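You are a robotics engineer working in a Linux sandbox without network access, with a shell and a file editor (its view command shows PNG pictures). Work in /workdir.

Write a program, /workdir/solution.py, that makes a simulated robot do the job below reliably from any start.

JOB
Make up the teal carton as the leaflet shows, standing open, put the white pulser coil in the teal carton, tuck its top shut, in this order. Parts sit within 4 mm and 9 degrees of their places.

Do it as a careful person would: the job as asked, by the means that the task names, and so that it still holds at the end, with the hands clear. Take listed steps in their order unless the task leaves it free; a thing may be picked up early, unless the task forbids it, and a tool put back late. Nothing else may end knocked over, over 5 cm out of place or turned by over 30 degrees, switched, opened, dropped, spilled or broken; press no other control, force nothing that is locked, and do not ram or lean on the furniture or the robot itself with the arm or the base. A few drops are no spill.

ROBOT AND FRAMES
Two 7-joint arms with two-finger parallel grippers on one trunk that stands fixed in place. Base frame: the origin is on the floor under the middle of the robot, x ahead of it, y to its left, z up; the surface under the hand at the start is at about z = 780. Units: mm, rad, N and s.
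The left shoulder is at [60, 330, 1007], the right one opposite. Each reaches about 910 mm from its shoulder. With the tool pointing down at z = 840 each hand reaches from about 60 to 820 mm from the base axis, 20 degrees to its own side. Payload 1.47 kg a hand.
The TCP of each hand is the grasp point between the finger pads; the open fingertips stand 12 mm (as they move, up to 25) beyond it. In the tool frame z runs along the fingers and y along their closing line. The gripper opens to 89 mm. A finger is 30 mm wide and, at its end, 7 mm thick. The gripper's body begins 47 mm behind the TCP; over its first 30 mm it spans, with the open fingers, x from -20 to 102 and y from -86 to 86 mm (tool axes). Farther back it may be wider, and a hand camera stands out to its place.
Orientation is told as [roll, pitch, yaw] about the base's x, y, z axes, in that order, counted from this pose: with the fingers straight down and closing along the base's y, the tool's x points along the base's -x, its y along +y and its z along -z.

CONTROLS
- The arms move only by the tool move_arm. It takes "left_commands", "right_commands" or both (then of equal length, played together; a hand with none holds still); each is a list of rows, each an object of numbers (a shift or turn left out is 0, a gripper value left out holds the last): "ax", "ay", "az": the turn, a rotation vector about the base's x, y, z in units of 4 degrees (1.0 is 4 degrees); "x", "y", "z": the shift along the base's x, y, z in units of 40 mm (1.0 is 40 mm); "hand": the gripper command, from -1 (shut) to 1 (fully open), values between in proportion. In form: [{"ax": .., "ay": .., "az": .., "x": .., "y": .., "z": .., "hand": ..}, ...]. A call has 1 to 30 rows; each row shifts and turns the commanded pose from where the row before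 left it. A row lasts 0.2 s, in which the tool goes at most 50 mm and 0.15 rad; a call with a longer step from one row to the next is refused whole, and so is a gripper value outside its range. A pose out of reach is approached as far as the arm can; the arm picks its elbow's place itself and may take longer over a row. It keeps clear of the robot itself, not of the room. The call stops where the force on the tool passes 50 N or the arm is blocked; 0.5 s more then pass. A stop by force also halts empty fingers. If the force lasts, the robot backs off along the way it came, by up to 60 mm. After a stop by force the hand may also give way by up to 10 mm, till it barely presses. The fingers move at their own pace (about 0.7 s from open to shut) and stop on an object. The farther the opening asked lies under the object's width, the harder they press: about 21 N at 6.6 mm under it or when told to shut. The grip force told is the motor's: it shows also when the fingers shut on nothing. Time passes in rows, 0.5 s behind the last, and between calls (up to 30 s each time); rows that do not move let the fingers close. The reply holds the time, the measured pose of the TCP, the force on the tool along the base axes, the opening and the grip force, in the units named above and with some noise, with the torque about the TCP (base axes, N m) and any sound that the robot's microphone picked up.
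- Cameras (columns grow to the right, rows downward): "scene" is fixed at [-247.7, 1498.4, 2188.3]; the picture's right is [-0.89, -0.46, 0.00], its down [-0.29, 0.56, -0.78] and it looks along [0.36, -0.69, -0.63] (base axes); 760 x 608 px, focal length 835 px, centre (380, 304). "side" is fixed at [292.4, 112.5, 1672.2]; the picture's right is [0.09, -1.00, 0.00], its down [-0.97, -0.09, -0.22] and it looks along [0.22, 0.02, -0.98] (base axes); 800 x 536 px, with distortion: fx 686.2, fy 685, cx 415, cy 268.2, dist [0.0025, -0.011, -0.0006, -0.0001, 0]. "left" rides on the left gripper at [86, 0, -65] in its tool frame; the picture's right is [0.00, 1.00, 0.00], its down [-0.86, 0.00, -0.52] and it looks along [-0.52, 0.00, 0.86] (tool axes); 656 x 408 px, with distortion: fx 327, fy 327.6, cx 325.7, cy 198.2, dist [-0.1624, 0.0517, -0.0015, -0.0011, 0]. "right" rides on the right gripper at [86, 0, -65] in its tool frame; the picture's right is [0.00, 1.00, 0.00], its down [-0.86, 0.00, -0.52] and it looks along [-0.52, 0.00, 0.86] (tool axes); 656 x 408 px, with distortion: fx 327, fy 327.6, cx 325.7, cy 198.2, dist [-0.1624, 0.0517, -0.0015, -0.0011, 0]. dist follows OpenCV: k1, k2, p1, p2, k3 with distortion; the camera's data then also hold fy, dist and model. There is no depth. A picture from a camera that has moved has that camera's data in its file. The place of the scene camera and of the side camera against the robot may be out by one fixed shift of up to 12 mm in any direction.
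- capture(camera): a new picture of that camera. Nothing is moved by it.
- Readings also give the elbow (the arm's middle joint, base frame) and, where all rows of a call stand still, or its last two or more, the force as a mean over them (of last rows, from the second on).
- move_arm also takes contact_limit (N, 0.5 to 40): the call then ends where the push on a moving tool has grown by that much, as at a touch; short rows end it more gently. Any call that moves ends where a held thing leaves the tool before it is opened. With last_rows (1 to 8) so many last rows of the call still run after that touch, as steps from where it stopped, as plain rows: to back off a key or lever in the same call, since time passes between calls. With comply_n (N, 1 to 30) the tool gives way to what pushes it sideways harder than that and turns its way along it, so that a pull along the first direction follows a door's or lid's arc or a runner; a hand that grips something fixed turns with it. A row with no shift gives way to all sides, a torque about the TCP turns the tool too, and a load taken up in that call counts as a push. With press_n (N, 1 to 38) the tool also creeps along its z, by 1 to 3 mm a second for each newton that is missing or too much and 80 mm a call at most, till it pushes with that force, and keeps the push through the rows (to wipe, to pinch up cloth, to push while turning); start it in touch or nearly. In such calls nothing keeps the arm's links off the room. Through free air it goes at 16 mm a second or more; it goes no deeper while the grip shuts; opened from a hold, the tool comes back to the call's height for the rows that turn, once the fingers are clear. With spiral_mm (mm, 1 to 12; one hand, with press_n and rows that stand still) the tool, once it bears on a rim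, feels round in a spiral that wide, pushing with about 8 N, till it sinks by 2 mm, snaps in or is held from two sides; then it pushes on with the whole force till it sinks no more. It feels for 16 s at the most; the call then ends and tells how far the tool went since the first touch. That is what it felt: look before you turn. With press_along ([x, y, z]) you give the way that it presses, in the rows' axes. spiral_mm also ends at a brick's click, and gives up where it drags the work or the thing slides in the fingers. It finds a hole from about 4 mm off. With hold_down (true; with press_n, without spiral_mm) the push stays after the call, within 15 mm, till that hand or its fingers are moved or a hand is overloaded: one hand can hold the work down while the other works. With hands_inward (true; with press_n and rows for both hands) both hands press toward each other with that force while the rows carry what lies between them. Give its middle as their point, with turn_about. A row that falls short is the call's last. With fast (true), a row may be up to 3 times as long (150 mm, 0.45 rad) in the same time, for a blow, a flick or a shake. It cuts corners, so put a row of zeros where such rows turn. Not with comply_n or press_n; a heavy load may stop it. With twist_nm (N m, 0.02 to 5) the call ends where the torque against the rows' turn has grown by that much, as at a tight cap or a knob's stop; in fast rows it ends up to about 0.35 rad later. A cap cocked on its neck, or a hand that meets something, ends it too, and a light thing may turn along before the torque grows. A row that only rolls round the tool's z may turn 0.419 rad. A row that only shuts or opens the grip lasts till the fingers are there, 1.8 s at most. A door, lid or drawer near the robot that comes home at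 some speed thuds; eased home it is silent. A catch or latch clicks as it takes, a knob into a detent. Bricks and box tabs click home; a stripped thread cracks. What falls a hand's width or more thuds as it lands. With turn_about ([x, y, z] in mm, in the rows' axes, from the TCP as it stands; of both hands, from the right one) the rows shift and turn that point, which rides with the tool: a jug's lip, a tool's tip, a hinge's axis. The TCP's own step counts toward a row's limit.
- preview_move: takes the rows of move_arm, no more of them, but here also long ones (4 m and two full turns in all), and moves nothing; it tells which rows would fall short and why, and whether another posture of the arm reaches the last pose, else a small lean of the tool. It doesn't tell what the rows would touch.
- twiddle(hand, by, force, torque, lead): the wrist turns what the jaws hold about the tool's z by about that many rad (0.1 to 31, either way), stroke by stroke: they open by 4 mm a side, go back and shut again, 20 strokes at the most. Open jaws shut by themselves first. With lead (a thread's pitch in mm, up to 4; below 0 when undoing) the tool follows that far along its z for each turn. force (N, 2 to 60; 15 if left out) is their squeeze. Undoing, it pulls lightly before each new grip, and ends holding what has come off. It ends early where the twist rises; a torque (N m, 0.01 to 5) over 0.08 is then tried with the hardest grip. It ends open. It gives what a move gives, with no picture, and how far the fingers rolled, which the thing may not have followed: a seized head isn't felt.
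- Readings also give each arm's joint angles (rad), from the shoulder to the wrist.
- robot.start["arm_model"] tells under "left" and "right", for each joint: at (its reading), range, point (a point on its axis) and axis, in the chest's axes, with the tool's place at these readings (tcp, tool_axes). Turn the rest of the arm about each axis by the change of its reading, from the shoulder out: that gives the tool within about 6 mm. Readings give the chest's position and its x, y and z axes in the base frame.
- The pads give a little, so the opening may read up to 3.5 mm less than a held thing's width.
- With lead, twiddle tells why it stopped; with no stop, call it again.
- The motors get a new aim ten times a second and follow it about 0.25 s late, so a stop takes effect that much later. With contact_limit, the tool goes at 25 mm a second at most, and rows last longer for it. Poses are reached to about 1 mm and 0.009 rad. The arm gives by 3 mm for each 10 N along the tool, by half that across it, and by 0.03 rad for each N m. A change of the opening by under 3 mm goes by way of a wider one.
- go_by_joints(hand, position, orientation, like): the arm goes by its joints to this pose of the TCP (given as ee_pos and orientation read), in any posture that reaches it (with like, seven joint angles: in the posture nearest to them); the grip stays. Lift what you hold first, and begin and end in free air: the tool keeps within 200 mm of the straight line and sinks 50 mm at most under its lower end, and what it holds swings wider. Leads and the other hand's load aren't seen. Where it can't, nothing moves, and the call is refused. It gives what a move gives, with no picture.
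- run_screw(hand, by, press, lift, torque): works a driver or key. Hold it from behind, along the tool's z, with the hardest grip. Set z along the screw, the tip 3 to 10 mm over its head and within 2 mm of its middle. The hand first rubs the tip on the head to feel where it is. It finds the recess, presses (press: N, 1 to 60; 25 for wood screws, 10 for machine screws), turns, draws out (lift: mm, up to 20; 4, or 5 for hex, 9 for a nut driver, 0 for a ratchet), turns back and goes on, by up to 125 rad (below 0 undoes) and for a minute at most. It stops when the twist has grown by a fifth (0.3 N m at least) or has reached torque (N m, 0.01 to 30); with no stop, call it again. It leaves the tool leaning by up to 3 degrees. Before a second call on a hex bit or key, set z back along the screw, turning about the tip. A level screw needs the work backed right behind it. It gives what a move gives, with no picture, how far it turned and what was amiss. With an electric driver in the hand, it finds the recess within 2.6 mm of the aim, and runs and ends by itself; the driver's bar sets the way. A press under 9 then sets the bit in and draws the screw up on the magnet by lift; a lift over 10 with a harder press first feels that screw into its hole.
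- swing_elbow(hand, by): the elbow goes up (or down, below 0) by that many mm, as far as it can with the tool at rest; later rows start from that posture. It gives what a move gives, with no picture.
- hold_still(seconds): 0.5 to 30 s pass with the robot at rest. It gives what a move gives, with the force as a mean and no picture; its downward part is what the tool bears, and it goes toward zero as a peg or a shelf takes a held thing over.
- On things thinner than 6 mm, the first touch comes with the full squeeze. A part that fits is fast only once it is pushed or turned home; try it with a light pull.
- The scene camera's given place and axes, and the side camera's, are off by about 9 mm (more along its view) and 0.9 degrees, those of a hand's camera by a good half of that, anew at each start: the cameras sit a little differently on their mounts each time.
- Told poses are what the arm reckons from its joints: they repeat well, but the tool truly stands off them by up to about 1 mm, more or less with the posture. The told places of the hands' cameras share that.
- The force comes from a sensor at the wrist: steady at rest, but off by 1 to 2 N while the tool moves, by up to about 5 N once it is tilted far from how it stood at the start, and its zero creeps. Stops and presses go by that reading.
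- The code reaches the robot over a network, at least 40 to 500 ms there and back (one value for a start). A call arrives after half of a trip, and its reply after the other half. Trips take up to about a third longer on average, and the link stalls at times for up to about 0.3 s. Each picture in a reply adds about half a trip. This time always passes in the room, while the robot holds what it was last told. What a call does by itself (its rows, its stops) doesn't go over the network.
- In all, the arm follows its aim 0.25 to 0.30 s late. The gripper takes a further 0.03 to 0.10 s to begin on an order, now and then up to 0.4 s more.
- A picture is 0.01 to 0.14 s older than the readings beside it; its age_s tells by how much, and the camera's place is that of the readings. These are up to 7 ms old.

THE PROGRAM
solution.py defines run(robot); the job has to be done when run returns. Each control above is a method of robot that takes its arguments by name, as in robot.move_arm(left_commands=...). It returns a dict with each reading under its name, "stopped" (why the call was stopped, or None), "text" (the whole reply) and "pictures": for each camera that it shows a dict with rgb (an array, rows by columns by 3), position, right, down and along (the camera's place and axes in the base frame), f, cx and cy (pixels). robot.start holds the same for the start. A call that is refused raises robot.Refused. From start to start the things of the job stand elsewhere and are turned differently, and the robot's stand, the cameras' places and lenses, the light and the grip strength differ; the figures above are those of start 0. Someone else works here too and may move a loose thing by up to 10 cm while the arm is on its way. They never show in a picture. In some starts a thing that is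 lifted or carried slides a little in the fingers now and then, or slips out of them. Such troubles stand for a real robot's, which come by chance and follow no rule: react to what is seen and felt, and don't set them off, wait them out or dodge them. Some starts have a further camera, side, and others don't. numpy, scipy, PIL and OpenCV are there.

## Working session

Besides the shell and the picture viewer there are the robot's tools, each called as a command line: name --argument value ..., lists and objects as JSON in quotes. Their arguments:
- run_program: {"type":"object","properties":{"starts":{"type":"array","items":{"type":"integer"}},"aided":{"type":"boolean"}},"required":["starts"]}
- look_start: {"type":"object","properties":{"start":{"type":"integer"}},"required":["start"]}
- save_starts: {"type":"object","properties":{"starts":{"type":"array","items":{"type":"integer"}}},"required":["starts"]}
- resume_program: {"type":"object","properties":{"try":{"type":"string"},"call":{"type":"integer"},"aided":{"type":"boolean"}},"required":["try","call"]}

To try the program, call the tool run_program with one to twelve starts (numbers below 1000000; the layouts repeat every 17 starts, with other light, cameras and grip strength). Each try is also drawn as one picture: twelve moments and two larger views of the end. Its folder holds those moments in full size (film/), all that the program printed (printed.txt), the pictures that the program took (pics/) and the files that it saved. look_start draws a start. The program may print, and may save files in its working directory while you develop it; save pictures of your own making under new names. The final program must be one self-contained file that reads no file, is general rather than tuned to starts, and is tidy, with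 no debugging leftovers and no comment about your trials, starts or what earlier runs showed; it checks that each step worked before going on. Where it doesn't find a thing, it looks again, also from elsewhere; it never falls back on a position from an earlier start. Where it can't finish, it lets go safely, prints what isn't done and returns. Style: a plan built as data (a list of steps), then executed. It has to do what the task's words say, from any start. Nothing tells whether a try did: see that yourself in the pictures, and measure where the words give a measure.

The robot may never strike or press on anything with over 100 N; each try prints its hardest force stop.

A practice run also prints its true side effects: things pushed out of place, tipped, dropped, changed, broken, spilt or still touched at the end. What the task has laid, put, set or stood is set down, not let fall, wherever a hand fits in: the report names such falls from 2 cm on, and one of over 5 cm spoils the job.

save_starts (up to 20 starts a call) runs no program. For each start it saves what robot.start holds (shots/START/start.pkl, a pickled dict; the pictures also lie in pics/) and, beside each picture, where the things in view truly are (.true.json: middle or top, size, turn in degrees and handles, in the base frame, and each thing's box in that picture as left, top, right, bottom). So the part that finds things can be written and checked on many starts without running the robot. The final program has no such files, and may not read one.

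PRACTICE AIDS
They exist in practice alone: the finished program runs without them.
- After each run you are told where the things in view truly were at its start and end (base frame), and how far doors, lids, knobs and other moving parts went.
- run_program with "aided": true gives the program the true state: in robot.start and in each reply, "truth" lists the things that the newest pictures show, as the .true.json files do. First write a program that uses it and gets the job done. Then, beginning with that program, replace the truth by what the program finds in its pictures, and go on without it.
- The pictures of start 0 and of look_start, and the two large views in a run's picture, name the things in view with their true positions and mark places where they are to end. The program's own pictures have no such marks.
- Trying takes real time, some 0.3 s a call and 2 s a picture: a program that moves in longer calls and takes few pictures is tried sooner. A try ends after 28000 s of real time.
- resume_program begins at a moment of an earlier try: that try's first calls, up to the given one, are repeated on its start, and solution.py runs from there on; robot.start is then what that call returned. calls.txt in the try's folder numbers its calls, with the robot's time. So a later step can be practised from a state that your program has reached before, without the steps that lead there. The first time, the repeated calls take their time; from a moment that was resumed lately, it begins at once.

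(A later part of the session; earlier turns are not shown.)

run_program --starts '[66,67,68,69,70,71,72,73]' --aided true

```text
start 66: the program ran to its end; ended at 359 s after 234 calls; force stops 0; side effects: none; picture: runs/106_start66/film.png
truly, at the start (base frame, mm): white pulser coil middle [536.0, -62.0, 790.0], turned -153.0 degrees; teal carton top [548.0, 51.0, 819.0], turned 171.0 degrees; top tuck middle [519.0, 150.0, 802.0], turned to 0.0 degrees (shut 90.0, open 0.0); top lid middle [515.0, 122.0, 802.0], turned to 0.0 degrees (shut 90.0, open 0.0); carton panel middle [508.0, 78.0, 802.0], turned to 6.0 degrees (shut 0.0, open 90.0); top far-side dust flap middle [555.0, 104.0, 800.0], turned to 0.0 degrees (shut 90.0, open 0.0); bottom label-side dust flap middle [502.0, 47.0, 799.0], turned to -0.0 degrees (shut 90.0, open 0.0); carton panel middle [551.0, 72.0, 800.0], turned to 6.0 degrees (shut 0.0, open 90.0); left box flap middle [456.0, -380.0, 912.0], turned to -18.0 degrees (shut 90.0, open -18.0); back box flap middle [565.0, -294.0, 915.0], turned to -18.0 degrees (shut 90.0, open -18.0); blank rest middle [532.0, 75.0, 789.0], turned -99.0 degrees; bottom far-side dust flap middle [547.0, 40.0, 799.0], turned to 0.0 degrees (shut 90.0, open 0.0); bottom lid middle [544.0, 28.0, 796.0], turned to -0.0 degrees (shut 90.0, open 0.0); bottom tuck middle [540.0, 0.0, 796.0], turned to -0.0 degrees (shut 90.0, open 0.0); sealed carton middle [495.0, -333.0, 850.0], turned 0.0 degrees; sealed carton middle [542.0, -333.0, 850.0], turned 0.0 degrees
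truly, at the end (base frame, mm): teal carton middle [451.0, 154.0, 803.0], turned -69.0 degrees; white pulser coil middle [472.0, 162.0, 792.0], turned 108.0 degrees; teal carton top [472.0, 162.0, 783.0], turned -69.0 degrees; top far-side dust flap middle [469.0, 173.0, 825.0], turned to 89.3 degrees (shut 90.0, open 0.0); carton panel middle [464.0, 183.0, 803.0], turned to 91.6 degrees (shut 0.0, open 90.0); top lid middle [471.0, 163.0, 826.0], turned to 90.0 degrees (shut 90.0, open 0.0); top label-side dust flap middle [474.0, 151.0, 825.0], turned to 91.2 degrees (shut 90.0, open 0.0); top tuck middle [453.0, 156.0, 819.0], turned to 101.1 degrees (shut 90.0, open 0.0); carton panel middle [492.0, 171.0, 803.0], turned to 91.6 degrees (shut 0.0, open 90.0); bottom far-side dust flap middle [467.0, 172.0, 781.0], turned to 89.3 degrees (shut 90.0, open 0.0); side panel middle [480.0, 141.0, 803.0], turned to 91.6 degrees (shut 0.0, open 90.0); bottom tuck middle [491.0, 169.0, 787.0], turned to 101.2 degrees (shut 90.0, open 0.0); bottom lid middle [472.0, 162.0, 780.0], turned to 90.0 degrees (shut 90.0, open 0.0); bottom label-side dust flap middle [476.0, 152.0, 781.0], turned to 89.4 degrees (shut 90.0, open 0.0); blank rest middle [533.0, 75.0, 789.0], turned -99.0 degrees; carton leaflet middle [747.0, -30.0, 913.0], turned -92.0 degrees
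truly, parts that move: top tuck turns from 90 (shut) to 0 (open) degrees: 0 at the start, 0 to 130 on the way, 101.1 at the end; top lid turns from 90 (shut) to 0 (open) degrees: 0 at the start, -93.5 to 90 on the way, 90 at the end; carton panel turns from 0 (shut) to 90 (open) degrees: 6 at the start, 6 to 6 on the way, 6 at the end; top far-side dust flap turns from 90 (shut) to 0 (open) degrees: 0 at the start, 0 to 96.3 on the way, 89.3 at the end; bottom label-side dust flap turns from 90 (shut) to 0 (open) degrees: -0 at the start, -0 to 95.1 on the way, 89.4 at the end; carton panel turns from 0 (shut) to 90 (open) degrees: 6 at the start, 6 to 6 on the way, 6 at the end; left box flap turns from 90 (shut) to -18 (open) degrees: -18 at the start, -18 to -18 on the way, -18 at the end; back box flap turns from 90 (shut) to -18 (open) degrees: -18 at the start, -18 to -18 on the way, -18 at the end
1 survey: spot [473. 164.] 23 mount [-1.9  0.6  7.5] coil err [0. 0.]
79 tuckb: lid-32(-31) [65/73/86/87 90(89) 89(89) 102(101) 61.6/101.1] lid90(90) > 90.0/101.1/89.3/95.1
147 pick_coil: coil err [-0.2  0.3]
155 put_coil: in K [  0.6 -11.5  -0.3] -3.0 0 seen [0.4 0.1] -62/54/0/-36
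182 tuckt: lid-72(-60) [64/60/86/90 88(88) 92(92) 128(130) 60.7/130.0]
tuck the top shut: the tuck does not point at the slot
204 tuckt: lid-45(-36) [64/57/86/91 82(82) 87(87) 102(101) 64.3/101.1] lid90(90) > 90.0/101.1/89.3/91.2
227 finish: lid90(90)
The coil is in the carton, and the carton is shut.
calls 234 t 358

start 67: the program ran to its end; ended at 401 s after 240 calls; force stops 0; side effects: none; picture: runs/106_start67/film.png
truly, at the start (base frame, mm): white pulser coil middle [517.0, -164.0, 790.0], turned -111.0 degrees; teal carton top [557.0, 48.0, 819.0], turned -168.0 degrees; top tuck middle [495.0, 130.0, 802.0], turned to 0.0 degrees (shut 90.0, open 0.0); top lid middle [501.0, 103.0, 802.0], turned to 0.0 degrees (shut 90.0, open 0.0); carton panel middle [510.0, 59.0, 802.0], turned to 6.0 degrees (shut 0.0, open 90.0); top far-side dust flap middle [545.0, 100.0, 800.0], turned to 0.0 degrees (shut 90.0, open 0.0); carton panel middle [553.0, 68.0, 800.0], turned to 6.0 degrees (shut 0.0, open 90.0); bottom label-side dust flap middle [515.0, 27.0, 799.0], turned to -0.0 degrees (shut 90.0, open 0.0); blank rest middle [534.0, 64.0, 789.0], turned -78.0 degrees; bottom far-side dust flap middle [561.0, 37.0, 799.0], turned to 0.0 degrees (shut 90.0, open 0.0); bottom lid middle [562.0, 25.0, 796.0], turned to -0.0 degrees (shut 90.0, open 0.0); bottom tuck middle [568.0, -2.0, 796.0], turned to -0.0 degrees (shut 90.0, open 0.0); left box flap middle [456.0, -380.0, 912.0], turned to -18.0 degrees (shut 90.0, open -18.0); back box flap middle [565.0, -294.0, 915.0], turned to -18.0 degrees (shut 90.0, open -18.0); sealed carton middle [495.0, -333.0, 850.0], turned 0.0 degrees; sealed carton middle [542.0, -333.0, 850.0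], turned 0.0 degrees
truly, at the end (base frame, mm): teal carton middle [462.0, 145.0, 803.0], turned -76.0 degrees; white pulser coil middle [484.0, 150.0, 792.0], turned -75.0 degrees; teal carton top [484.0, 150.0, 783.0], turned -76.0 degrees; top far-side dust flap middle [483.0, 162.0, 825.0], turned to 89.3 degrees (shut 90.0, open 0.0); top lid middle [484.0, 151.0, 826.0], turned to 90.0 degrees (shut 90.0, open 0.0); carton panel middle [479.0, 172.0, 803.0], turned to 90.7 degrees (shut 0.0, open 90.0); top tuck middle [465.0, 146.0, 819.0], turned to 102.6 degrees (shut 90.0, open 0.0); carton panel middle [506.0, 156.0, 803.0], turned to 90.7 degrees (shut 0.0, open 90.0); side panel middle [489.0, 129.0, 803.0], turned to 90.7 degrees (shut 0.0, open 90.0); bottom far-side dust flap middle [480.0, 161.0, 781.0], turned to 89.3 degrees (shut 90.0, open 0.0); bottom tuck middle [504.0, 155.0, 787.0], turned to 99.3 degrees (shut 90.0, open 0.0); bottom lid middle [484.0, 150.0, 780.0], turned to 90.0 degrees (shut 90.0, open 0.0); bottom label-side dust flap middle [488.0, 140.0, 781.0], turned to 89.4 degrees (shut 90.0, open 0.0); blank rest middle [535.0, 64.0, 789.0], turned -78.0 degrees; carton leaflet middle [739.0, -7.0, 913.0], turned -92.0 degrees; back box flap middle [565.0, -294.0, 915.0], turned to -18.0 degrees (shut 90.0, open -18.0)
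truly, parts that move: top tuck turns from 90 (shut) to 0 (open) degrees: 0 at the start, 0 to 105.1 on the way, 102.6 at the end; top lid turns from 90 (shut) to 0 (open) degrees: 0 at the start, -90.7 to 90 on the way, 90 at the end; carton panel turns from 0 (shut) to 90 (open) degrees: 6 at the start, 6 to 6 on the way, 6 at the end; top far-side dust flap turns from 90 (shut) to 0 (open) degrees: 0 at the start, 0 to 95.6 on the way, 89.3 at the end; carton panel turns from 0 (shut) to 90 (open) degrees: 6 at the start, 6 to 6 on the way, 6 at the end; bottom label-side dust flap turns from 90 (shut) to 0 (open) degrees: -0 at the start, -0 to 91.2 on the way, 89.4 at the end; bottom far-side dust flap turns from 90 (shut) to 0 (open) degrees: 0 at the start, 0 to 89.4 on the way, 89.3 at the end; bottom lid turns from 90 (shut) to 0 (open) degrees: -0 at the start, -70.7 to 90 on the way, 90 at the end
1 survey: spot [485. 152.] 14 mount [-0.2 -0.2  1.8] coil err [-0.7  0.3]
79 tuckb: lid-29(-28) [60/59/85/82 88(88) 88(88) 97(98) 118(117) 55.0/116.6]
tuck the bottom shut: the tuck does not point at the slot
103 tuckb: lid-45(-44) [64/55/86/86 84(84) 86(84) 100(99) 60.1/99.2] lid89(90) > 90.0/99.3/89.3/91.2
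171 pick_coil: coil err [1.1 1.1]
179 put_coil: in K [  0.1 -11.5  -0.5] 2.0 0 seen [ 0.  -0.1] -62/55/0/-34
206 tuckt: lid-72(-60) [65/59/86/88 93(93) 92(93) 98(97) 97(97) 106(105) 58.6/105.1] lid89(90) > 90.0/102.6/89.3/99.8
233 finish: lid89(90)
The coil is in the carton, and the carton is shut.
calls 240 t 401

start 68: the program ran to its end; ended at 352 s after 218 calls; force stops 0; side effects: none; picture: runs/106_start68/film.png
truly, at the start (base frame, mm): white pulser coil middle [490.0, 47.0, 790.0], turned -53.0 degrees; teal carton top [603.0, 192.0, 819.0], turned -167.0 degrees; back box flap middle [565.0, -144.0, 915.0], turned to -18.0 degrees (shut 90.0, open -18.0); left box flap middle [456.0, -230.0, 912.0], turned to -18.0 degrees (shut 90.0, open -18.0); sealed carton middle [495.0, -183.0, 850.0], turned 0.0 degrees; top tuck middle [540.0, 272.0, 802.0], turned to 0.0 degrees (shut 90.0, open 0.0); sealed carton middle [542.0, -183.0, 850.0], turned 0.0 degrees; sealed carton middle [495.0, -230.0, 850.0], turned 0.0 degrees; top lid middle [546.0, 245.0, 802.0], turned to 0.0 degrees (shut 90.0, open 0.0); sealed carton middle [542.0, -230.0, 850.0], turned 0.0 degrees; sealed carton middle [588.0, -183.0, 850.0], turned 0.0 degrees; top far-side dust flap middle [590.0, 243.0, 800.0], turned to 0.0 degrees (shut 90.0, open 0.0); sealed carton middle [495.0, -276.0, 850.0], turned 0.0 degrees; carton panel middle [556.0, 202.0, 802.0], turned to 6.0 degrees (shut 0.0, open 90.0); side panel middle [556.0, 202.0, 799.0], turned to 6.0 degrees (shut 0.0, open 90.0); sealed carton middle [588.0, -230.0, 850.0], turned 0.0 degrees
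truly, at the end (base frame, mm): teal carton middle [450.0, 146.0, 803.0], turned -73.0 degrees; white pulser coil middle [472.0, 150.0, 792.0], turned -71.0 degrees; teal carton top [472.0, 152.0, 783.0], turned -73.0 degrees; top far-side dust flap middle [469.0, 162.0, 825.0], turned to 89.3 degrees (shut 90.0, open 0.0); top lid middle [472.0, 151.0, 826.0], turned to 90.0 degrees (shut 90.0, open 0.0); carton panel middle [465.0, 173.0, 803.0], turned to 88.0 degrees (shut 0.0, open 90.0); top tuck middle [453.0, 145.0, 819.0], turned to 102.4 degrees (shut 90.0, open 0.0); side panel middle [478.0, 130.0, 803.0], turned to 88.0 degrees (shut 0.0, open 90.0); carton panel middle [493.0, 157.0, 803.0], turned to 88.0 degrees (shut 0.0, open 90.0); bottom far-side dust flap middle [467.0, 162.0, 781.0], turned to 89.3 degrees (shut 90.0, open 0.0); bottom tuck middle [491.0, 158.0, 787.0], turned to 102.2 degrees (shut 90.0, open 0.0); bottom lid middle [472.0, 152.0, 780.0], turned to 90.0 degrees (shut 90.0, open 0.0); bottom label-side dust flap middle [477.0, 141.0, 781.0], turned to 89.4 degrees (shut 90.0, open 0.0); blank rest middle [581.0, 208.0, 789.0], turned -77.0 degrees; carton leaflet middle [743.0, 130.0, 913.0], turned -89.0 degrees; back box flap middle [565.0, -144.0, 915.0], turned to -18.0 degrees (shut 90.0, open -18.0)
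truly, parts that move: back box flap turns from 90 (shut) to -18 (open) degrees: -18 at the start, -18 to -18 on the way, -18 at the end; left box flap turns from 90 (shut) to -18 (open) degrees: -18 at the start, -18 to -18 on the way, -18 at the end; top tuck turns from 90 (shut) to 0 (open) degrees: 0 at the start, 0 to 102.7 on the way, 102.4 at the end; top lid turns from 90 (shut) to 0 (open) degrees: 0 at the start, -92.6 to 90 on the way, 90 at the end; top far-side dust flap turns from 90 (shut) to 0 (open) degrees: 0 at the start, 0 to 95.1 on the way, 89.3 at the end; carton panel turns from 0 (shut) to 90 (open) degrees: 6 at the start, 6 to 6 on the way, 6 at the end; side panel turns from 0 (shut) to 90 (open) degrees: 6 at the start, 5.9 to 132.5 on the way, 88 at the end; front box flap turns from 90 (shut) to -18 (open) degrees: -18 at the start, -18 to -18 on the way, -18 at the end
1 survey: spot [473. 152.] 14 mount [ 1.9 -3.4 -3.3] coil err [1.  0.3]
65 creaseb: saw -25/44 true -25/45
79 tuckb: lid-25(-26) [63/45/85/85 70(72) 74(74) 98(100) 98(100) 102(102) 62.5/102.4] lid89(90) > 90.0/102.4/89.3/95.1
151 pick_coil: coil err [-0.   0.7]
159 put_coil: in K [  0.2 -11.5  -1.9] 2.0 0 seen [-0.7 -1.6] -63/82/0/-40
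186 tuckt: lid-72(-61) [62/82/84/86 80(83) 83(86) 92(95) 102(103) 65.2/102.7] lid87(90) > 89.9/102.4/89.3/-
211 finish: lid87(90)
The coil is in the carton, and the carton is shut.
calls 218 t 352

start 69: the program ran to its end; ended at 329 s after 222 calls; force stops 0; side effects: none; picture: runs/106_start69/film.png
truly, at the start (base frame, mm): white pulser coil middle [534.0, -44.0, 790.0], turned 138.0 degrees; teal carton top [547.0, 56.0, 819.0], turned -180.0 degrees; top tuck middle [503.0, 149.0, 802.0], turned to 0.0 degrees (shut 90.0, open 0.0); top lid middle [503.0, 121.0, 802.0], turned to 0.0 degrees (shut 90.0, open 0.0); carton panel middle [503.0, 76.0, 802.0], turned to 6.0 degrees (shut 0.0, open 90.0); side panel middle [503.0, 76.0, 799.0], turned to 6.0 degrees (shut 0.0, open 90.0); top far-side dust flap middle [546.0, 109.0, 800.0], turned to 0.0 degrees (shut 90.0, open 0.0); bottom label-side dust flap middle [502.0, 44.0, 799.0], turned to -0.0 degrees (shut 90.0, open 0.0); carton panel middle [547.0, 77.0, 800.0], turned to 6.0 degrees (shut 0.0, open 90.0); blank rest middle [528.0, 77.0, 789.0], turned -90.0 degrees; bottom far-side dust flap middle [549.0, 44.0, 799.0], turned to 0.0 degrees (shut 90.0, open 0.0); bottom lid middle [547.0, 32.0, 796.0], turned to -0.0 degrees (shut 90.0, open 0.0); bottom tuck middle [548.0, 5.0, 796.0], turned to -0.0 degrees (shut 90.0, open 0.0); back box flap middle [565.0, -344.0, 915.0], turned to -18.0 degrees (shut 90.0, open -18.0); left box flap middle [456.0, -430.0, 912.0], turned to -18.0 degrees (shut 90.0, open -18.0); sealed carton middle [495.0, -383.0, 850.0], turned 0.0 degrees
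truly, at the end (base frame, mm): teal carton middle [482.0, -176.0, 803.0], turned -69.0 degrees; white pulser coil middle [496.0, -169.0, 792.0], turned 124.0 degrees; teal carton top [503.0, -168.0, 783.0], turned -69.0 degrees; top far-side dust flap middle [500.0, -157.0, 825.0], turned to 89.3 degrees (shut 90.0, open 0.0); carton panel middle [495.0, -147.0, 803.0], turned to 90.2 degrees (shut 0.0, open 90.0); top lid middle [503.0, -168.0, 826.0], turned to 90.0 degrees (shut 90.0, open 0.0); top tuck middle [484.0, -175.0, 819.0], turned to 100.1 degrees (shut 90.0, open 0.0); blank rest middle [528.0, 76.0, 789.0], turned -90.0 degrees; carton panel middle [524.0, -160.0, 803.0], turned to 90.2 degrees (shut 0.0, open 90.0); bottom far-side dust flap middle [498.0, -158.0, 781.0], turned to 89.4 degrees (shut 90.0, open 0.0); side panel middle [511.0, -189.0, 803.0], turned to 90.2 degrees (shut 0.0, open 90.0); back box flap middle [565.0, -344.0, 915.0], turned to -18.0 degrees (shut 90.0, open -18.0); bottom tuck middle [521.0, -161.0, 787.0], turned to 103.1 degrees (shut 90.0, open 0.0); bottom lid middle [503.0, -168.0, 780.0], turned to 90.0 degrees (shut 90.0, open 0.0); bottom label-side dust flap middle [508.0, -178.0, 781.0], turned to 89.3 degrees (shut 90.0, open 0.0); sealed carton middle [495.0, -383.0, 850.0], turned 0.0 degrees
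truly, parts that move: top tuck turns from 90 (shut) to 0 (open) degrees: 0 at the start, 0 to 100.1 on the way, 100.1 at the end; top lid turns from 90 (shut) to 0 (open) degrees: 0 at the start, -88.1 to 90 on the way, 90 at the end; carton panel turns from 0 (shut) to 90 (open) degrees: 6 at the start, 6 to 6 on the way, 6 at the end; side panel turns from 0 (shut) to 90 (open) degrees: 6 at the start, 6 to 131.7 on the way, 90.2 at the end; top far-side dust flap turns from 90 (shut) to 0 (open) degrees: 0 at the start, 0 to 100 on the way, 89.3 at the end; bottom label-side dust flap turns from 90 (shut) to 0 (open) degrees: -0 at the start, -0 to 90.9 on the way, 89.3 at the end; carton panel turns from 0 (shut) to 90 (open) degrees: 6 at the start, 6 to 6 on the way, 6 at the end; bottom far-side dust flap turns from 90 (shut) to 0 (open) degrees: 0 at the start, 0 to 89.4 on the way, 89.4 at the end
1 survey: spot [ 503. -166.] 23 mount [ 0.  -0.2 -0.4] coil err [ 0.7 -0.7]
81 tuckb: lid-28(-29) [61/59/85/81 89(90) 89(90) 103(103) 61.9/103.1] lid91(90) > 90.0/103.1/89.3/90.8
149 pick_coil: coil err [-1.3 -0.8]
157 put_coil: in K [  6.8 -11.5   1.3] 13.0 0 seen [7.5 0.9] -58/58/0/-36
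184 tuckt: lid-72(-57) [63/60/85/83 80(76) 85(85) 97(96) 98(96) 98(96) 99(98) 101(100) 65.6/100.1] lid90(90) > 90.0/100.1/89.3/-
215 finish: lid90(90)
The coil is in the carton, and the carton is shut.
calls 222 t 329

start 70: the program ran to its end; ended at 426 s after 229 calls; force stops 0; side effects: none; picture: runs/106_start70/film.png
truly, at the start (base frame, mm): white pulser coil middle [539.0, -125.0, 790.0], turned 17.0 degrees; teal carton top [524.0, 102.0, 819.0], turned 158.0 degrees; left box flap middle [456.0, -330.0, 912.0], turned to -18.0 degrees (shut 90.0, open -18.0); back box flap middle [565.0, -244.0, 915.0], turned to -18.0 degrees (shut 90.0, open -18.0); sealed carton middle [495.0, -283.0, 850.0], turned 0.0 degrees; sealed carton middle [542.0, -283.0, 850.0], turned 0.0 degrees; sealed carton middle [495.0, -330.0, 850.0], turned 0.0 degrees; sealed carton middle [542.0, -330.0, 850.0], turned 0.0 degrees; top tuck middle [518.0, 204.0, 802.0], turned to 0.0 degrees (shut 90.0, open 0.0); top lid middle [508.0, 179.0, 802.0], turned to 0.0 degrees (shut 90.0, open 0.0); sealed carton middle [588.0, -283.0, 850.0], turned 0.0 degrees; carton panel middle [491.0, 137.0, 802.0], turned to 6.0 degrees (shut 0.0, open 90.0); side panel middle [491.0, 137.0, 799.0], turned to 6.0 degrees (shut 0.0, open 90.0); sealed carton middle [495.0, -376.0, 850.0], turned 0.0 degrees; bottom tuck middle [505.0, 54.0, 796.0], turned to -0.0 degrees (shut 90.0, open 0.0); bottom label-side dust flap middle [478.0, 108.0, 799.0], turned to -0.0 degrees (shut 90.0, open 0.0)
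truly, at the end (base frame, mm): teal carton middle [504.0, 11.0, 803.0], turned -78.0 degrees; white pulser coil middle [529.0, 16.0, 792.0], turned -79.0 degrees; teal carton top [526.0, 15.0, 783.0], turned -78.0 degrees; blank rest middle [521.0, 114.0, 789.0], turned -104.0 degrees; top far-side dust flap middle [525.0, 27.0, 825.0], turned to 89.3 degrees (shut 90.0, open 0.0); top lid middle [526.0, 16.0, 826.0], turned to 90.0 degrees (shut 90.0, open 0.0); carton panel middle [521.0, 37.0, 803.0], turned to 90.3 degrees (shut 0.0, open 90.0); top tuck middle [507.0, 11.0, 819.0], turned to 104.0 degrees (shut 90.0, open 0.0); carton panel middle [548.0, 20.0, 803.0], turned to 90.3 degrees (shut 0.0, open 90.0); side panel middle [531.0, -6.0, 803.0], turned to 90.3 degrees (shut 0.0, open 90.0); bottom far-side dust flap middle [522.0, 26.0, 781.0], turned to 89.3 degrees (shut 90.0, open 0.0); bottom tuck middle [545.0, 20.0, 787.0], turned to 99.7 degrees (shut 90.0, open 0.0); bottom lid middle [526.0, 15.0, 780.0], turned to 90.0 degrees (shut 90.0, open 0.0); bottom label-side dust flap middle [529.0, 5.0, 781.0], turned to 89.4 degrees (shut 90.0, open 0.0); carton leaflet middle [735.0, -29.0, 913.0], turned -90.0 degrees; back box flap middle [565.0, -244.0, 915.0], turned to -18.0 degrees (shut 90.0, open -18.0)
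truly, parts that move: left box flap turns from 90 (shut) to -18 (open) degrees: -18 at the start, -18 to -18 on the way, -18 at the end; back box flap turns from 90 (shut) to -18 (open) degrees: -18 at the start, -18 to -18 on the way, -18 at the end; top tuck turns from 90 (shut) to 0 (open) degrees: 0 at the start, 0 to 105 on the way, 104 at the end; top lid turns from 90 (shut) to 0 (open) degrees: 0 at the start, -89.2 to 90 on the way, 90 at the end; carton panel turns from 0 (shut) to 90 (open) degrees: 6 at the start, 6 to 90.1 on the way, 90.1 at the end; side panel turns from 0 (shut) to 90 (open) degrees: 6 at the start, 6 to 90.5 on the way, 90.3 at the end; bottom tuck turns from 90 (shut) to 0 (open) degrees: -0 at the start, -0 to 99.7 on the way, 99.7 at the end; bottom label-side dust flap turns from 90 (shut) to 0 (open) degrees: -0 at the start, -0 to 91.4 on the way, 89.4 at the end
1 survey: spot [527.  14.] 14 mount [-0.5  0.   3.1] coil err [ 0.7 -0.3]
41 lift_carton: refit 0.65 k3 S70 tilt-0 [0,-1,0,0,0,-1]
90 tuckb: lid-33(-33) [63/77/85/89 92(94) 93(94) 93(94) 97(98) 100(100) 62.4/99.7] lid90(90) > 90.0/99.7/89.3/91.4
130 creaset: saw -25/48 true -24/50
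138 lay_back: saw -26/49 true -25/50
162 pick_coil: coil err [-0.5 -0.1]
170 put_coil: in K [ -3.2 -11.5  -0.4] -1.0 0 seen [-3.  -0.4] -61/50/16/-38
197 tuckt: lid-72(-59) [60/56/85/86 87(88) 88(88) 96(95) 106(105) 59.7/105.0] lid89(90) > 90.0/104.0/89.3/-
222 finish: lid89(90)
The coil is in the carton, and the carton is shut.
calls 229 t 426

start 71: the program ran to its end; ended at 326 s after 214 calls; force stops 0; side effects: none; picture: runs/106_start71/film.png
truly, at the start (base frame, mm): white pulser coil middle [549.0, -71.0, 790.0], turned -19.0 degrees; teal carton top [588.0, 74.0, 819.0], turned -153.0 degrees; back box flap middle [565.0, -244.0, 915.0], turned to -18.0 degrees (shut 90.0, open -18.0); left box flap middle [456.0, -330.0, 912.0], turned to -18.0 degrees (shut 90.0, open -18.0); sealed carton middle [495.0, -283.0, 850.0], turned 0.0 degrees; sealed carton middle [542.0, -283.0, 850.0], turned 0.0 degrees; sealed carton middle [588.0, -283.0, 850.0], turned 0.0 degrees; sealed carton middle [495.0, -330.0, 850.0], turned 0.0 degrees; sealed carton middle [542.0, -330.0, 850.0], turned 0.0 degrees; bottom label-side dust flap middle [553.0, 43.0, 799.0], turned to -0.0 degrees (shut 90.0, open 0.0); top tuck middle [507.0, 137.0, 802.0], turned to 0.0 degrees (shut 90.0, open 0.0); carton panel middle [540.0, 73.0, 802.0], turned to 6.0 degrees (shut 0.0, open 90.0); sealed carton middle [588.0, -330.0, 850.0], turned 0.0 degrees; sealed carton middle [495.0, -376.0, 850.0], turned 0.0 degrees; bottom tuck middle [611.0, 28.0, 796.0], turned to -0.0 degrees (shut 90.0, open 0.0); top lid middle [520.0, 113.0, 802.0], turned to 0.0 degrees (shut 90.0, open 0.0)
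truly, at the end (base frame, mm): teal carton middle [458.0, 145.0, 803.0], turned -78.0 degrees; white pulser coil middle [480.0, 150.0, 792.0], turned -71.0 degrees; teal carton top [480.0, 150.0, 783.0], turned -78.0 degrees; top far-side dust flap middle [479.0, 161.0, 825.0], turned to 89.3 degrees (shut 90.0, open 0.0); top lid middle [480.0, 151.0, 826.0], turned to 90.0 degrees (shut 90.0, open 0.0); carton panel middle [476.0, 172.0, 803.0], turned to 90.9 degrees (shut 0.0, open 90.0); top label-side dust flap middle [481.0, 139.0, 823.0], turned to 100.0 degrees (shut 90.0, open 0.0); top tuck middle [461.0, 146.0, 819.0], turned to 101.8 degrees (shut 90.0, open 0.0); carton panel middle [502.0, 155.0, 803.0], turned to 90.9 degrees (shut 0.0, open 90.0); side panel middle [485.0, 128.0, 803.0], turned to 90.9 degrees (shut 0.0, open 90.0); bottom far-side dust flap middle [477.0, 161.0, 781.0], turned to 89.3 degrees (shut 90.0, open 0.0); bottom tuck middle [500.0, 154.0, 787.0], turned to 99.0 degrees (shut 90.0, open 0.0); bottom lid middle [480.0, 150.0, 780.0], turned to 90.0 degrees (shut 90.0, open 0.0); bottom label-side dust flap middle [483.0, 139.0, 781.0], turned to 89.4 degrees (shut 90.0, open 0.0); blank rest middle [562.0, 84.0, 789.0], turned -63.0 degrees; carton leaflet middle [744.0, 32.0, 913.0], turned -91.0 degrees
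truly, parts that move: back box flap turns from 90 (shut) to -18 (open) degrees: -18 at the start, -18 to -18 on the way, -18 at the end; left box flap turns from 90 (shut) to -18 (open) degrees: -18 at the start, -18 to -18 on the way, -18 at the end; bottom label-side dust flap turns from 90 (shut) to 0 (open) degrees: -0 at the start, -0 to 91.1 on the way, 89.4 at the end; top tuck turns from 90 (shut) to 0 (open) degrees: 0 at the start, 0 to 106.1 on the way, 101.8 at the end; carton panel turns from 0 (shut) to 90 (open) degrees: 6 at the start, 6 to 90.7 on the way, 90.7 at the end; bottom tuck turns from 90 (shut) to 0 (open) degrees: -0 at the start, -0 to 99 on the way, 99 at the end; top lid turns from 90 (shut) to 0 (open) degrees: 0 at the start, -88.5 to 90 on the way, 90 at the end; bottom lid turns from 90 (shut) to 0 (open) degrees: -0 at the start, -58 to 90 on the way, 90 at the end
1 survey: spot [479. 152.] 14 mount [ 4.6 -3.   3.8] coil err [0.7 0.7]
79 tuckb: lid-26(-27) [61/55/85/82 88(87) 87(87) 100(99) 59.0/99.0] lid90(90) > 90.0/99.0/89.3/91.1
147 pick_coil: coil err [-0.9  1.2]
155 put_coil: in K [ -0.4 -11.5  -0.6] 7.0 0 seen [-0.5  0.3] -59/56/0/-39
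182 tuckt: lid-72(-58) [61/58/85/86 88(86) 86(86) 96(95) 106(106) 59.4/106.1] lid90(90) > 90.0/101.8/89.3/100.0
207 finish: lid90(90)
The coil is in the carton, and the carton is shut.
calls 214 t 326

start 72: the program ran to its end; ended at 399 s after 223 calls; force stops 0; side effects: none; picture: runs/106_start72/film.png
truly, at the start (base frame, mm): white pulser coil middle [533.0, 124.0, 790.0], turned 102.0 degrees; teal carton top [558.0, 196.0, 819.0], turned 175.0 degrees; left box flap middle [456.0, -230.0, 912.0], turned to -18.0 degrees (shut 90.0, open -18.0); back box flap middle [565.0, -144.0, 915.0], turned to -18.0 degrees (shut 90.0, open -18.0); sealed carton middle [495.0, -183.0, 850.0], turned 0.0 degrees; sealed carton middle [542.0, -183.0, 850.0], turned 0.0 degrees; sealed carton middle [495.0, -230.0, 850.0], turned 0.0 degrees; sealed carton middle [542.0, -230.0, 850.0], turned 0.0 degrees; sealed carton middle [588.0, -183.0, 850.0], turned 0.0 degrees; sealed carton middle [495.0, -276.0, 850.0], turned 0.0 degrees; top tuck middle [523.0, 293.0, 802.0], turned to 0.0 degrees (shut 90.0, open 0.0); sealed carton middle [588.0, -230.0, 850.0], turned 0.0 degrees; top lid middle [521.0, 265.0, 802.0], turned to 0.0 degrees (shut 90.0, open 0.0); sealed carton middle [542.0, -276.0, 850.0], turned 0.0 degrees; front box flap middle [565.0, -316.0, 915.0], turned to -18.0 degrees (shut 90.0, open -18.0); sealed carton middle [635.0, -183.0, 850.0], turned 0.0 degrees
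truly, at the end (base frame, mm): teal carton middle [465.0, 28.0, 803.0], turned -66.0 degrees; white pulser coil middle [486.0, 38.0, 792.0], turned -65.0 degrees; teal carton top [486.0, 37.0, 783.0], turned -66.0 degrees; top far-side dust flap middle [482.0, 47.0, 825.0], turned to 89.3 degrees (shut 90.0, open 0.0); top lid middle [486.0, 37.0, 826.0], turned to 90.0 degrees (shut 90.0, open 0.0); carton panel middle [477.0, 57.0, 803.0], turned to 89.2 degrees (shut 0.0, open 90.0); top tuck middle [468.0, 28.0, 819.0], turned to 102.3 degrees (shut 90.0, open 0.0); blank rest middle [542.0, 218.0, 789.0], turned -95.0 degrees; carton panel middle [507.0, 46.0, 803.0], turned to 89.2 degrees (shut 0.0, open 90.0); side panel middle [495.0, 16.0, 803.0], turned to 89.2 degrees (shut 0.0, open 90.0); bottom far-side dust flap middle [480.0, 46.0, 781.0], turned to 89.4 degrees (shut 90.0, open 0.0); bottom tuck middle [504.0, 45.0, 787.0], turned to 100.3 degrees (shut 90.0, open 0.0); bottom lid middle [486.0, 37.0, 780.0], turned to 90.0 degrees (shut 90.0, open 0.0); back box flap middle [565.0, -144.0, 915.0], turned to -18.0 degrees (shut 90.0, open -18.0); bottom label-side dust flap middle [492.0, 27.0, 781.0], turned to 89.3 degrees (shut 90.0, open 0.0); sealed carton middle [495.0, -183.0, 850.0], turned 0.0 degrees
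truly, parts that move: left box flap turns from 90 (shut) to -18 (open) degrees: -18 at the start, -18 to -18 on the way, -18 at the end; back box flap turns from 90 (shut) to -18 (open) degrees: -18 at the start, -18 to -18 on the way, -18 at the end; top tuck turns from 90 (shut) to 0 (open) degrees: 0 at the start, 0 to 102.3 on the way, 102.3 at the end; top lid turns from 90 (shut) to 0 (open) degrees: 0 at the start, -91.5 to 90 on the way, 90 at the end; front box flap turns from 90 (shut) to -18 (open) degrees: -18 at the start, -18 to -18 on the way, -18 at the end; right box flap turns from 90 (shut) to -18 (open) degrees: -18 at the start, -18 to -18 on the way, -18 at the end; bottom label-side dust flap turns from 90 (shut) to 0 (open) degrees: -0 at the start, -0 to 91 on the way, 89.3 at the end; carton panel turns from 0 (shut) to 90 (open) degrees: 6 at the start, 6 to 6 on the way, 6 at the end
1 survey: spot [485.  38.] 23 mount [ 2.2  0.6 22.6] coil err [1.3 0.7]
41 lift_carton: refit 0.73 k3 S75 tilt0 [0,0,0,0,0,-1]
76 creaseb: M0.34@80 M0.33@81
90 tuckb: lid-33(-31) [69/69/86/91 82(83) 92(92) 100(100) 63.1/100.3] lid89(90) > 90.0/100.3/89.3/91.0
126 creaset: M0.34@130 M0.36@132
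158 pick_coil: coil err [-0.5  0.5]
166 put_coil: in K [  0.  -11.5   1.1] 1.0 0 seen [-0.1  1. ] -63/56/15/-40
193 tuckt: lid-72(-61) [64/61/85/85 88(88) 90(90) 103(102) 60.4/102.3] lid90(90) > 90.0/102.3/89.3/-
216 finish: lid89(90)
The coil is in the carton, and the carton is shut.
calls 223 t 399

start 73: the program ran to its end; ended at 339 s after 220 calls; force stops 0; side effects: none; picture: runs/106_start73/film.png
truly, at the start (base frame, mm): white pulser coil middle [491.0, 32.0, 790.0], turned 44.0 degrees; teal carton top [547.0, 83.0, 819.0], turned -178.0 degrees; back box flap middle [565.0, -294.0, 915.0], turned to -18.0 degrees (shut 90.0, open -18.0); left box flap middle [456.0, -380.0, 912.0], turned to -18.0 degrees (shut 90.0, open -18.0); top tuck middle [500.0, 175.0, 802.0], turned to 0.0 degrees (shut 90.0, open 0.0); bottom label-side dust flap middle [502.0, 70.0, 799.0], turned to -0.0 degrees (shut 90.0, open 0.0); bottom tuck middle [548.0, 32.0, 796.0], turned to -0.0 degrees (shut 90.0, open 0.0); sealed carton middle [495.0, -333.0, 850.0], turned 0.0 degrees; top lid middle [501.0, 147.0, 802.0], turned to 0.0 degrees (shut 90.0, open 0.0); carton panel middle [502.0, 103.0, 802.0], turned to 6.0 degrees (shut 0.0, open 90.0); bottom lid middle [547.0, 59.0, 796.0], turned to -0.0 degrees (shut 90.0, open 0.0); side panel middle [502.0, 103.0, 799.0], turned to 6.0 degrees (shut 0.0, open 90.0); bottom far-side dust flap middle [548.0, 72.0, 799.0], turned to 0.0 degrees (shut 90.0, open 0.0); sealed carton middle [542.0, -333.0, 850.0], turned 0.0 degrees; top far-side dust flap middle [544.0, 136.0, 800.0], turned to 0.0 degrees (shut 90.0, open 0.0); carton panel middle [546.0, 104.0, 800.0], turned to 6.0 degrees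 (shut 0.0, open 90.0)
truly, at the end (base frame, mm): teal carton middle [530.0, -97.0, 803.0], turned -98.0 degrees; white pulser coil middle [551.0, -102.0, 792.0], turned -99.0 degrees; teal carton top [552.0, -100.0, 783.0], turned -98.0 degrees; blank rest middle [528.0, 103.0, 789.0], turned -89.0 degrees; top label-side dust flap middle [546.0, -132.0, 829.0], turned to -66.1 degrees (shut 90.0, open 0.0); top far-side dust flap middle [554.0, -90.0, 825.0], turned to 89.3 degrees (shut 90.0, open 0.0); carton panel middle [555.0, -78.0, 803.0], turned to 89.7 degrees (shut 0.0, open 90.0); top lid middle [552.0, -101.0, 826.0], turned to 90.0 degrees (shut 90.0, open 0.0); top tuck middle [532.0, -98.0, 819.0], turned to 100.7 degrees (shut 90.0, open 0.0); carton leaflet middle [742.0, -26.0, 913.0], turned -88.0 degrees; carton panel middle [574.0, -104.0, 803.0], turned to 89.7 degrees (shut 0.0, open 90.0); side panel middle [549.0, -123.0, 803.0], turned to 89.7 degrees (shut 0.0, open 90.0); bottom far-side dust flap middle [552.0, -89.0, 781.0], turned to 89.3 degrees (shut 90.0, open 0.0); bottom tuck middle [571.0, -103.0, 787.0], turned to 104.8 degrees (shut 90.0, open 0.0); back box flap middle [565.0, -294.0, 915.0], turned to -18.0 degrees (shut 90.0, open -18.0); bottom lid middle [552.0, -100.0, 780.0], turned to 90.0 degrees (shut 90.0, open 0.0)
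truly, parts that move: back box flap turns from 90 (shut) to -18 (open) degrees: -18 at the start, -18 to -18 on the way, -18 at the end; left box flap turns from 90 (shut) to -18 (open) degrees: -18 at the start, -18 to -18 on the way, -18 at the end; top tuck turns from 90 (shut) to 0 (open) degrees: 0 at the start, 0 to 100.7 on the way, 100.7 at the end; bottom label-side dust flap turns from 90 (shut) to 0 (open) degrees: -0 at the start, -0 to 94.6 on the way, 89.3 at the end; bottom tuck turns from 90 (shut) to 0 (open) degrees: -0 at the start, -0 to 105 on the way, 104.8 at the end; top lid turns from 90 (shut) to 0 (open) degrees: 0 at the start, -87.6 to 90 on the way, 90 at the end; carton panel turns from 0 (shut) to 90 (open) degrees: 6 at the start, 6 to 6 on the way, 6 at the end; bottom lid turns from 90 (shut) to 0 (open) degrees: -0 at the start, -57.7 to 90 on the way, 90 at the end
1 survey: spot [ 551. -100.] -8 mount [ 0.9 -0.8  5.1] coil err [0.7 0. ]
79 tuckb: lid-30(-28) [64/71/85/88 86(85) 84(85) 93(93) 98(99) 99(99) 99(99) 104(105) 65.1/105.0] lid90(90) > 90.0/104.8/89.3/94.6
155 pick_coil: coil err [0.1 0.1]
163 put_coil: in K [  1.2 -11.5  -2.2] -1.0 0 seen [ 1.5 -1.2] -59/55/0/-37
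190 tuckt: lid-72(-57) [65/57/85/-66 q0.55 [ 1  1 -1 -1  0  0] 84(81) 89(88) 104(101) 63.3/100.7] lid90(90) > 90.0/100.7/89.3/-66.1
213 finish: lid90(90)
The coil is in the carton, and the carton is shut.
calls 220 t 339
```

```bash
cd /workdir && ls && wc -l src/*.py
```

```text
crop.py
drop1.py
dv.py
e1.py
e2.py
e3.py
e4.py
e5.py
e6.py
e7.py
e8.py
ed.py
exp.py
final_096.py
kin.py
lay.py
lib.py
mk.py
mk.sh
mont.py
mounts.pkl
p1.py
p2.py
p3.py
p4.py
p5.py
p6.py
p7.py
p8.py
p9.py
pics
probe.py
probe2.py
probe3.py
probe4.py
probe5.py
probe6.py
probe7.py
probe8.py
pv.py
reach.py
rp.sh
runs
s1.py
s2.py
s3.py
shots
slip1.py
solution.py
src
src_054
src_060
src_075
src_079
src_087
src_095
src_096
src_105
src_fine
start0
t1.py
t10.py
t11.py
t12.py
t13.py
t14.py
t15.py
t16.py
t17.py
t18.py
t19.py
t2.py
t20.py
t21.py
t22.py
t23.py
t24.py
t25.py
t26.py
t27.py
t28.py
t29.py
t3.py
t30.py
t31.py
t32.py
t33.py
t34.py
t35.py
t36.py
t37.py
t38.py
t39.py
t4.py
t40.py
t41.py
t42.py
t43.py
t44.py
t45.py
t46.py
t47.py
t48.py
t49.py
t5.py
t50.py
t51.py
t52.py
t53.py
t6.py
t7.py
t8.py
t9.py
v
vt.py
x_job.py
  127 src/a_geom.py
  160 src/b_arm.py
  478 src/c_see.py
  748 src/d_job.py
   67 src/e_plan.py
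  124 src/z_dev.py
 1704 total
```

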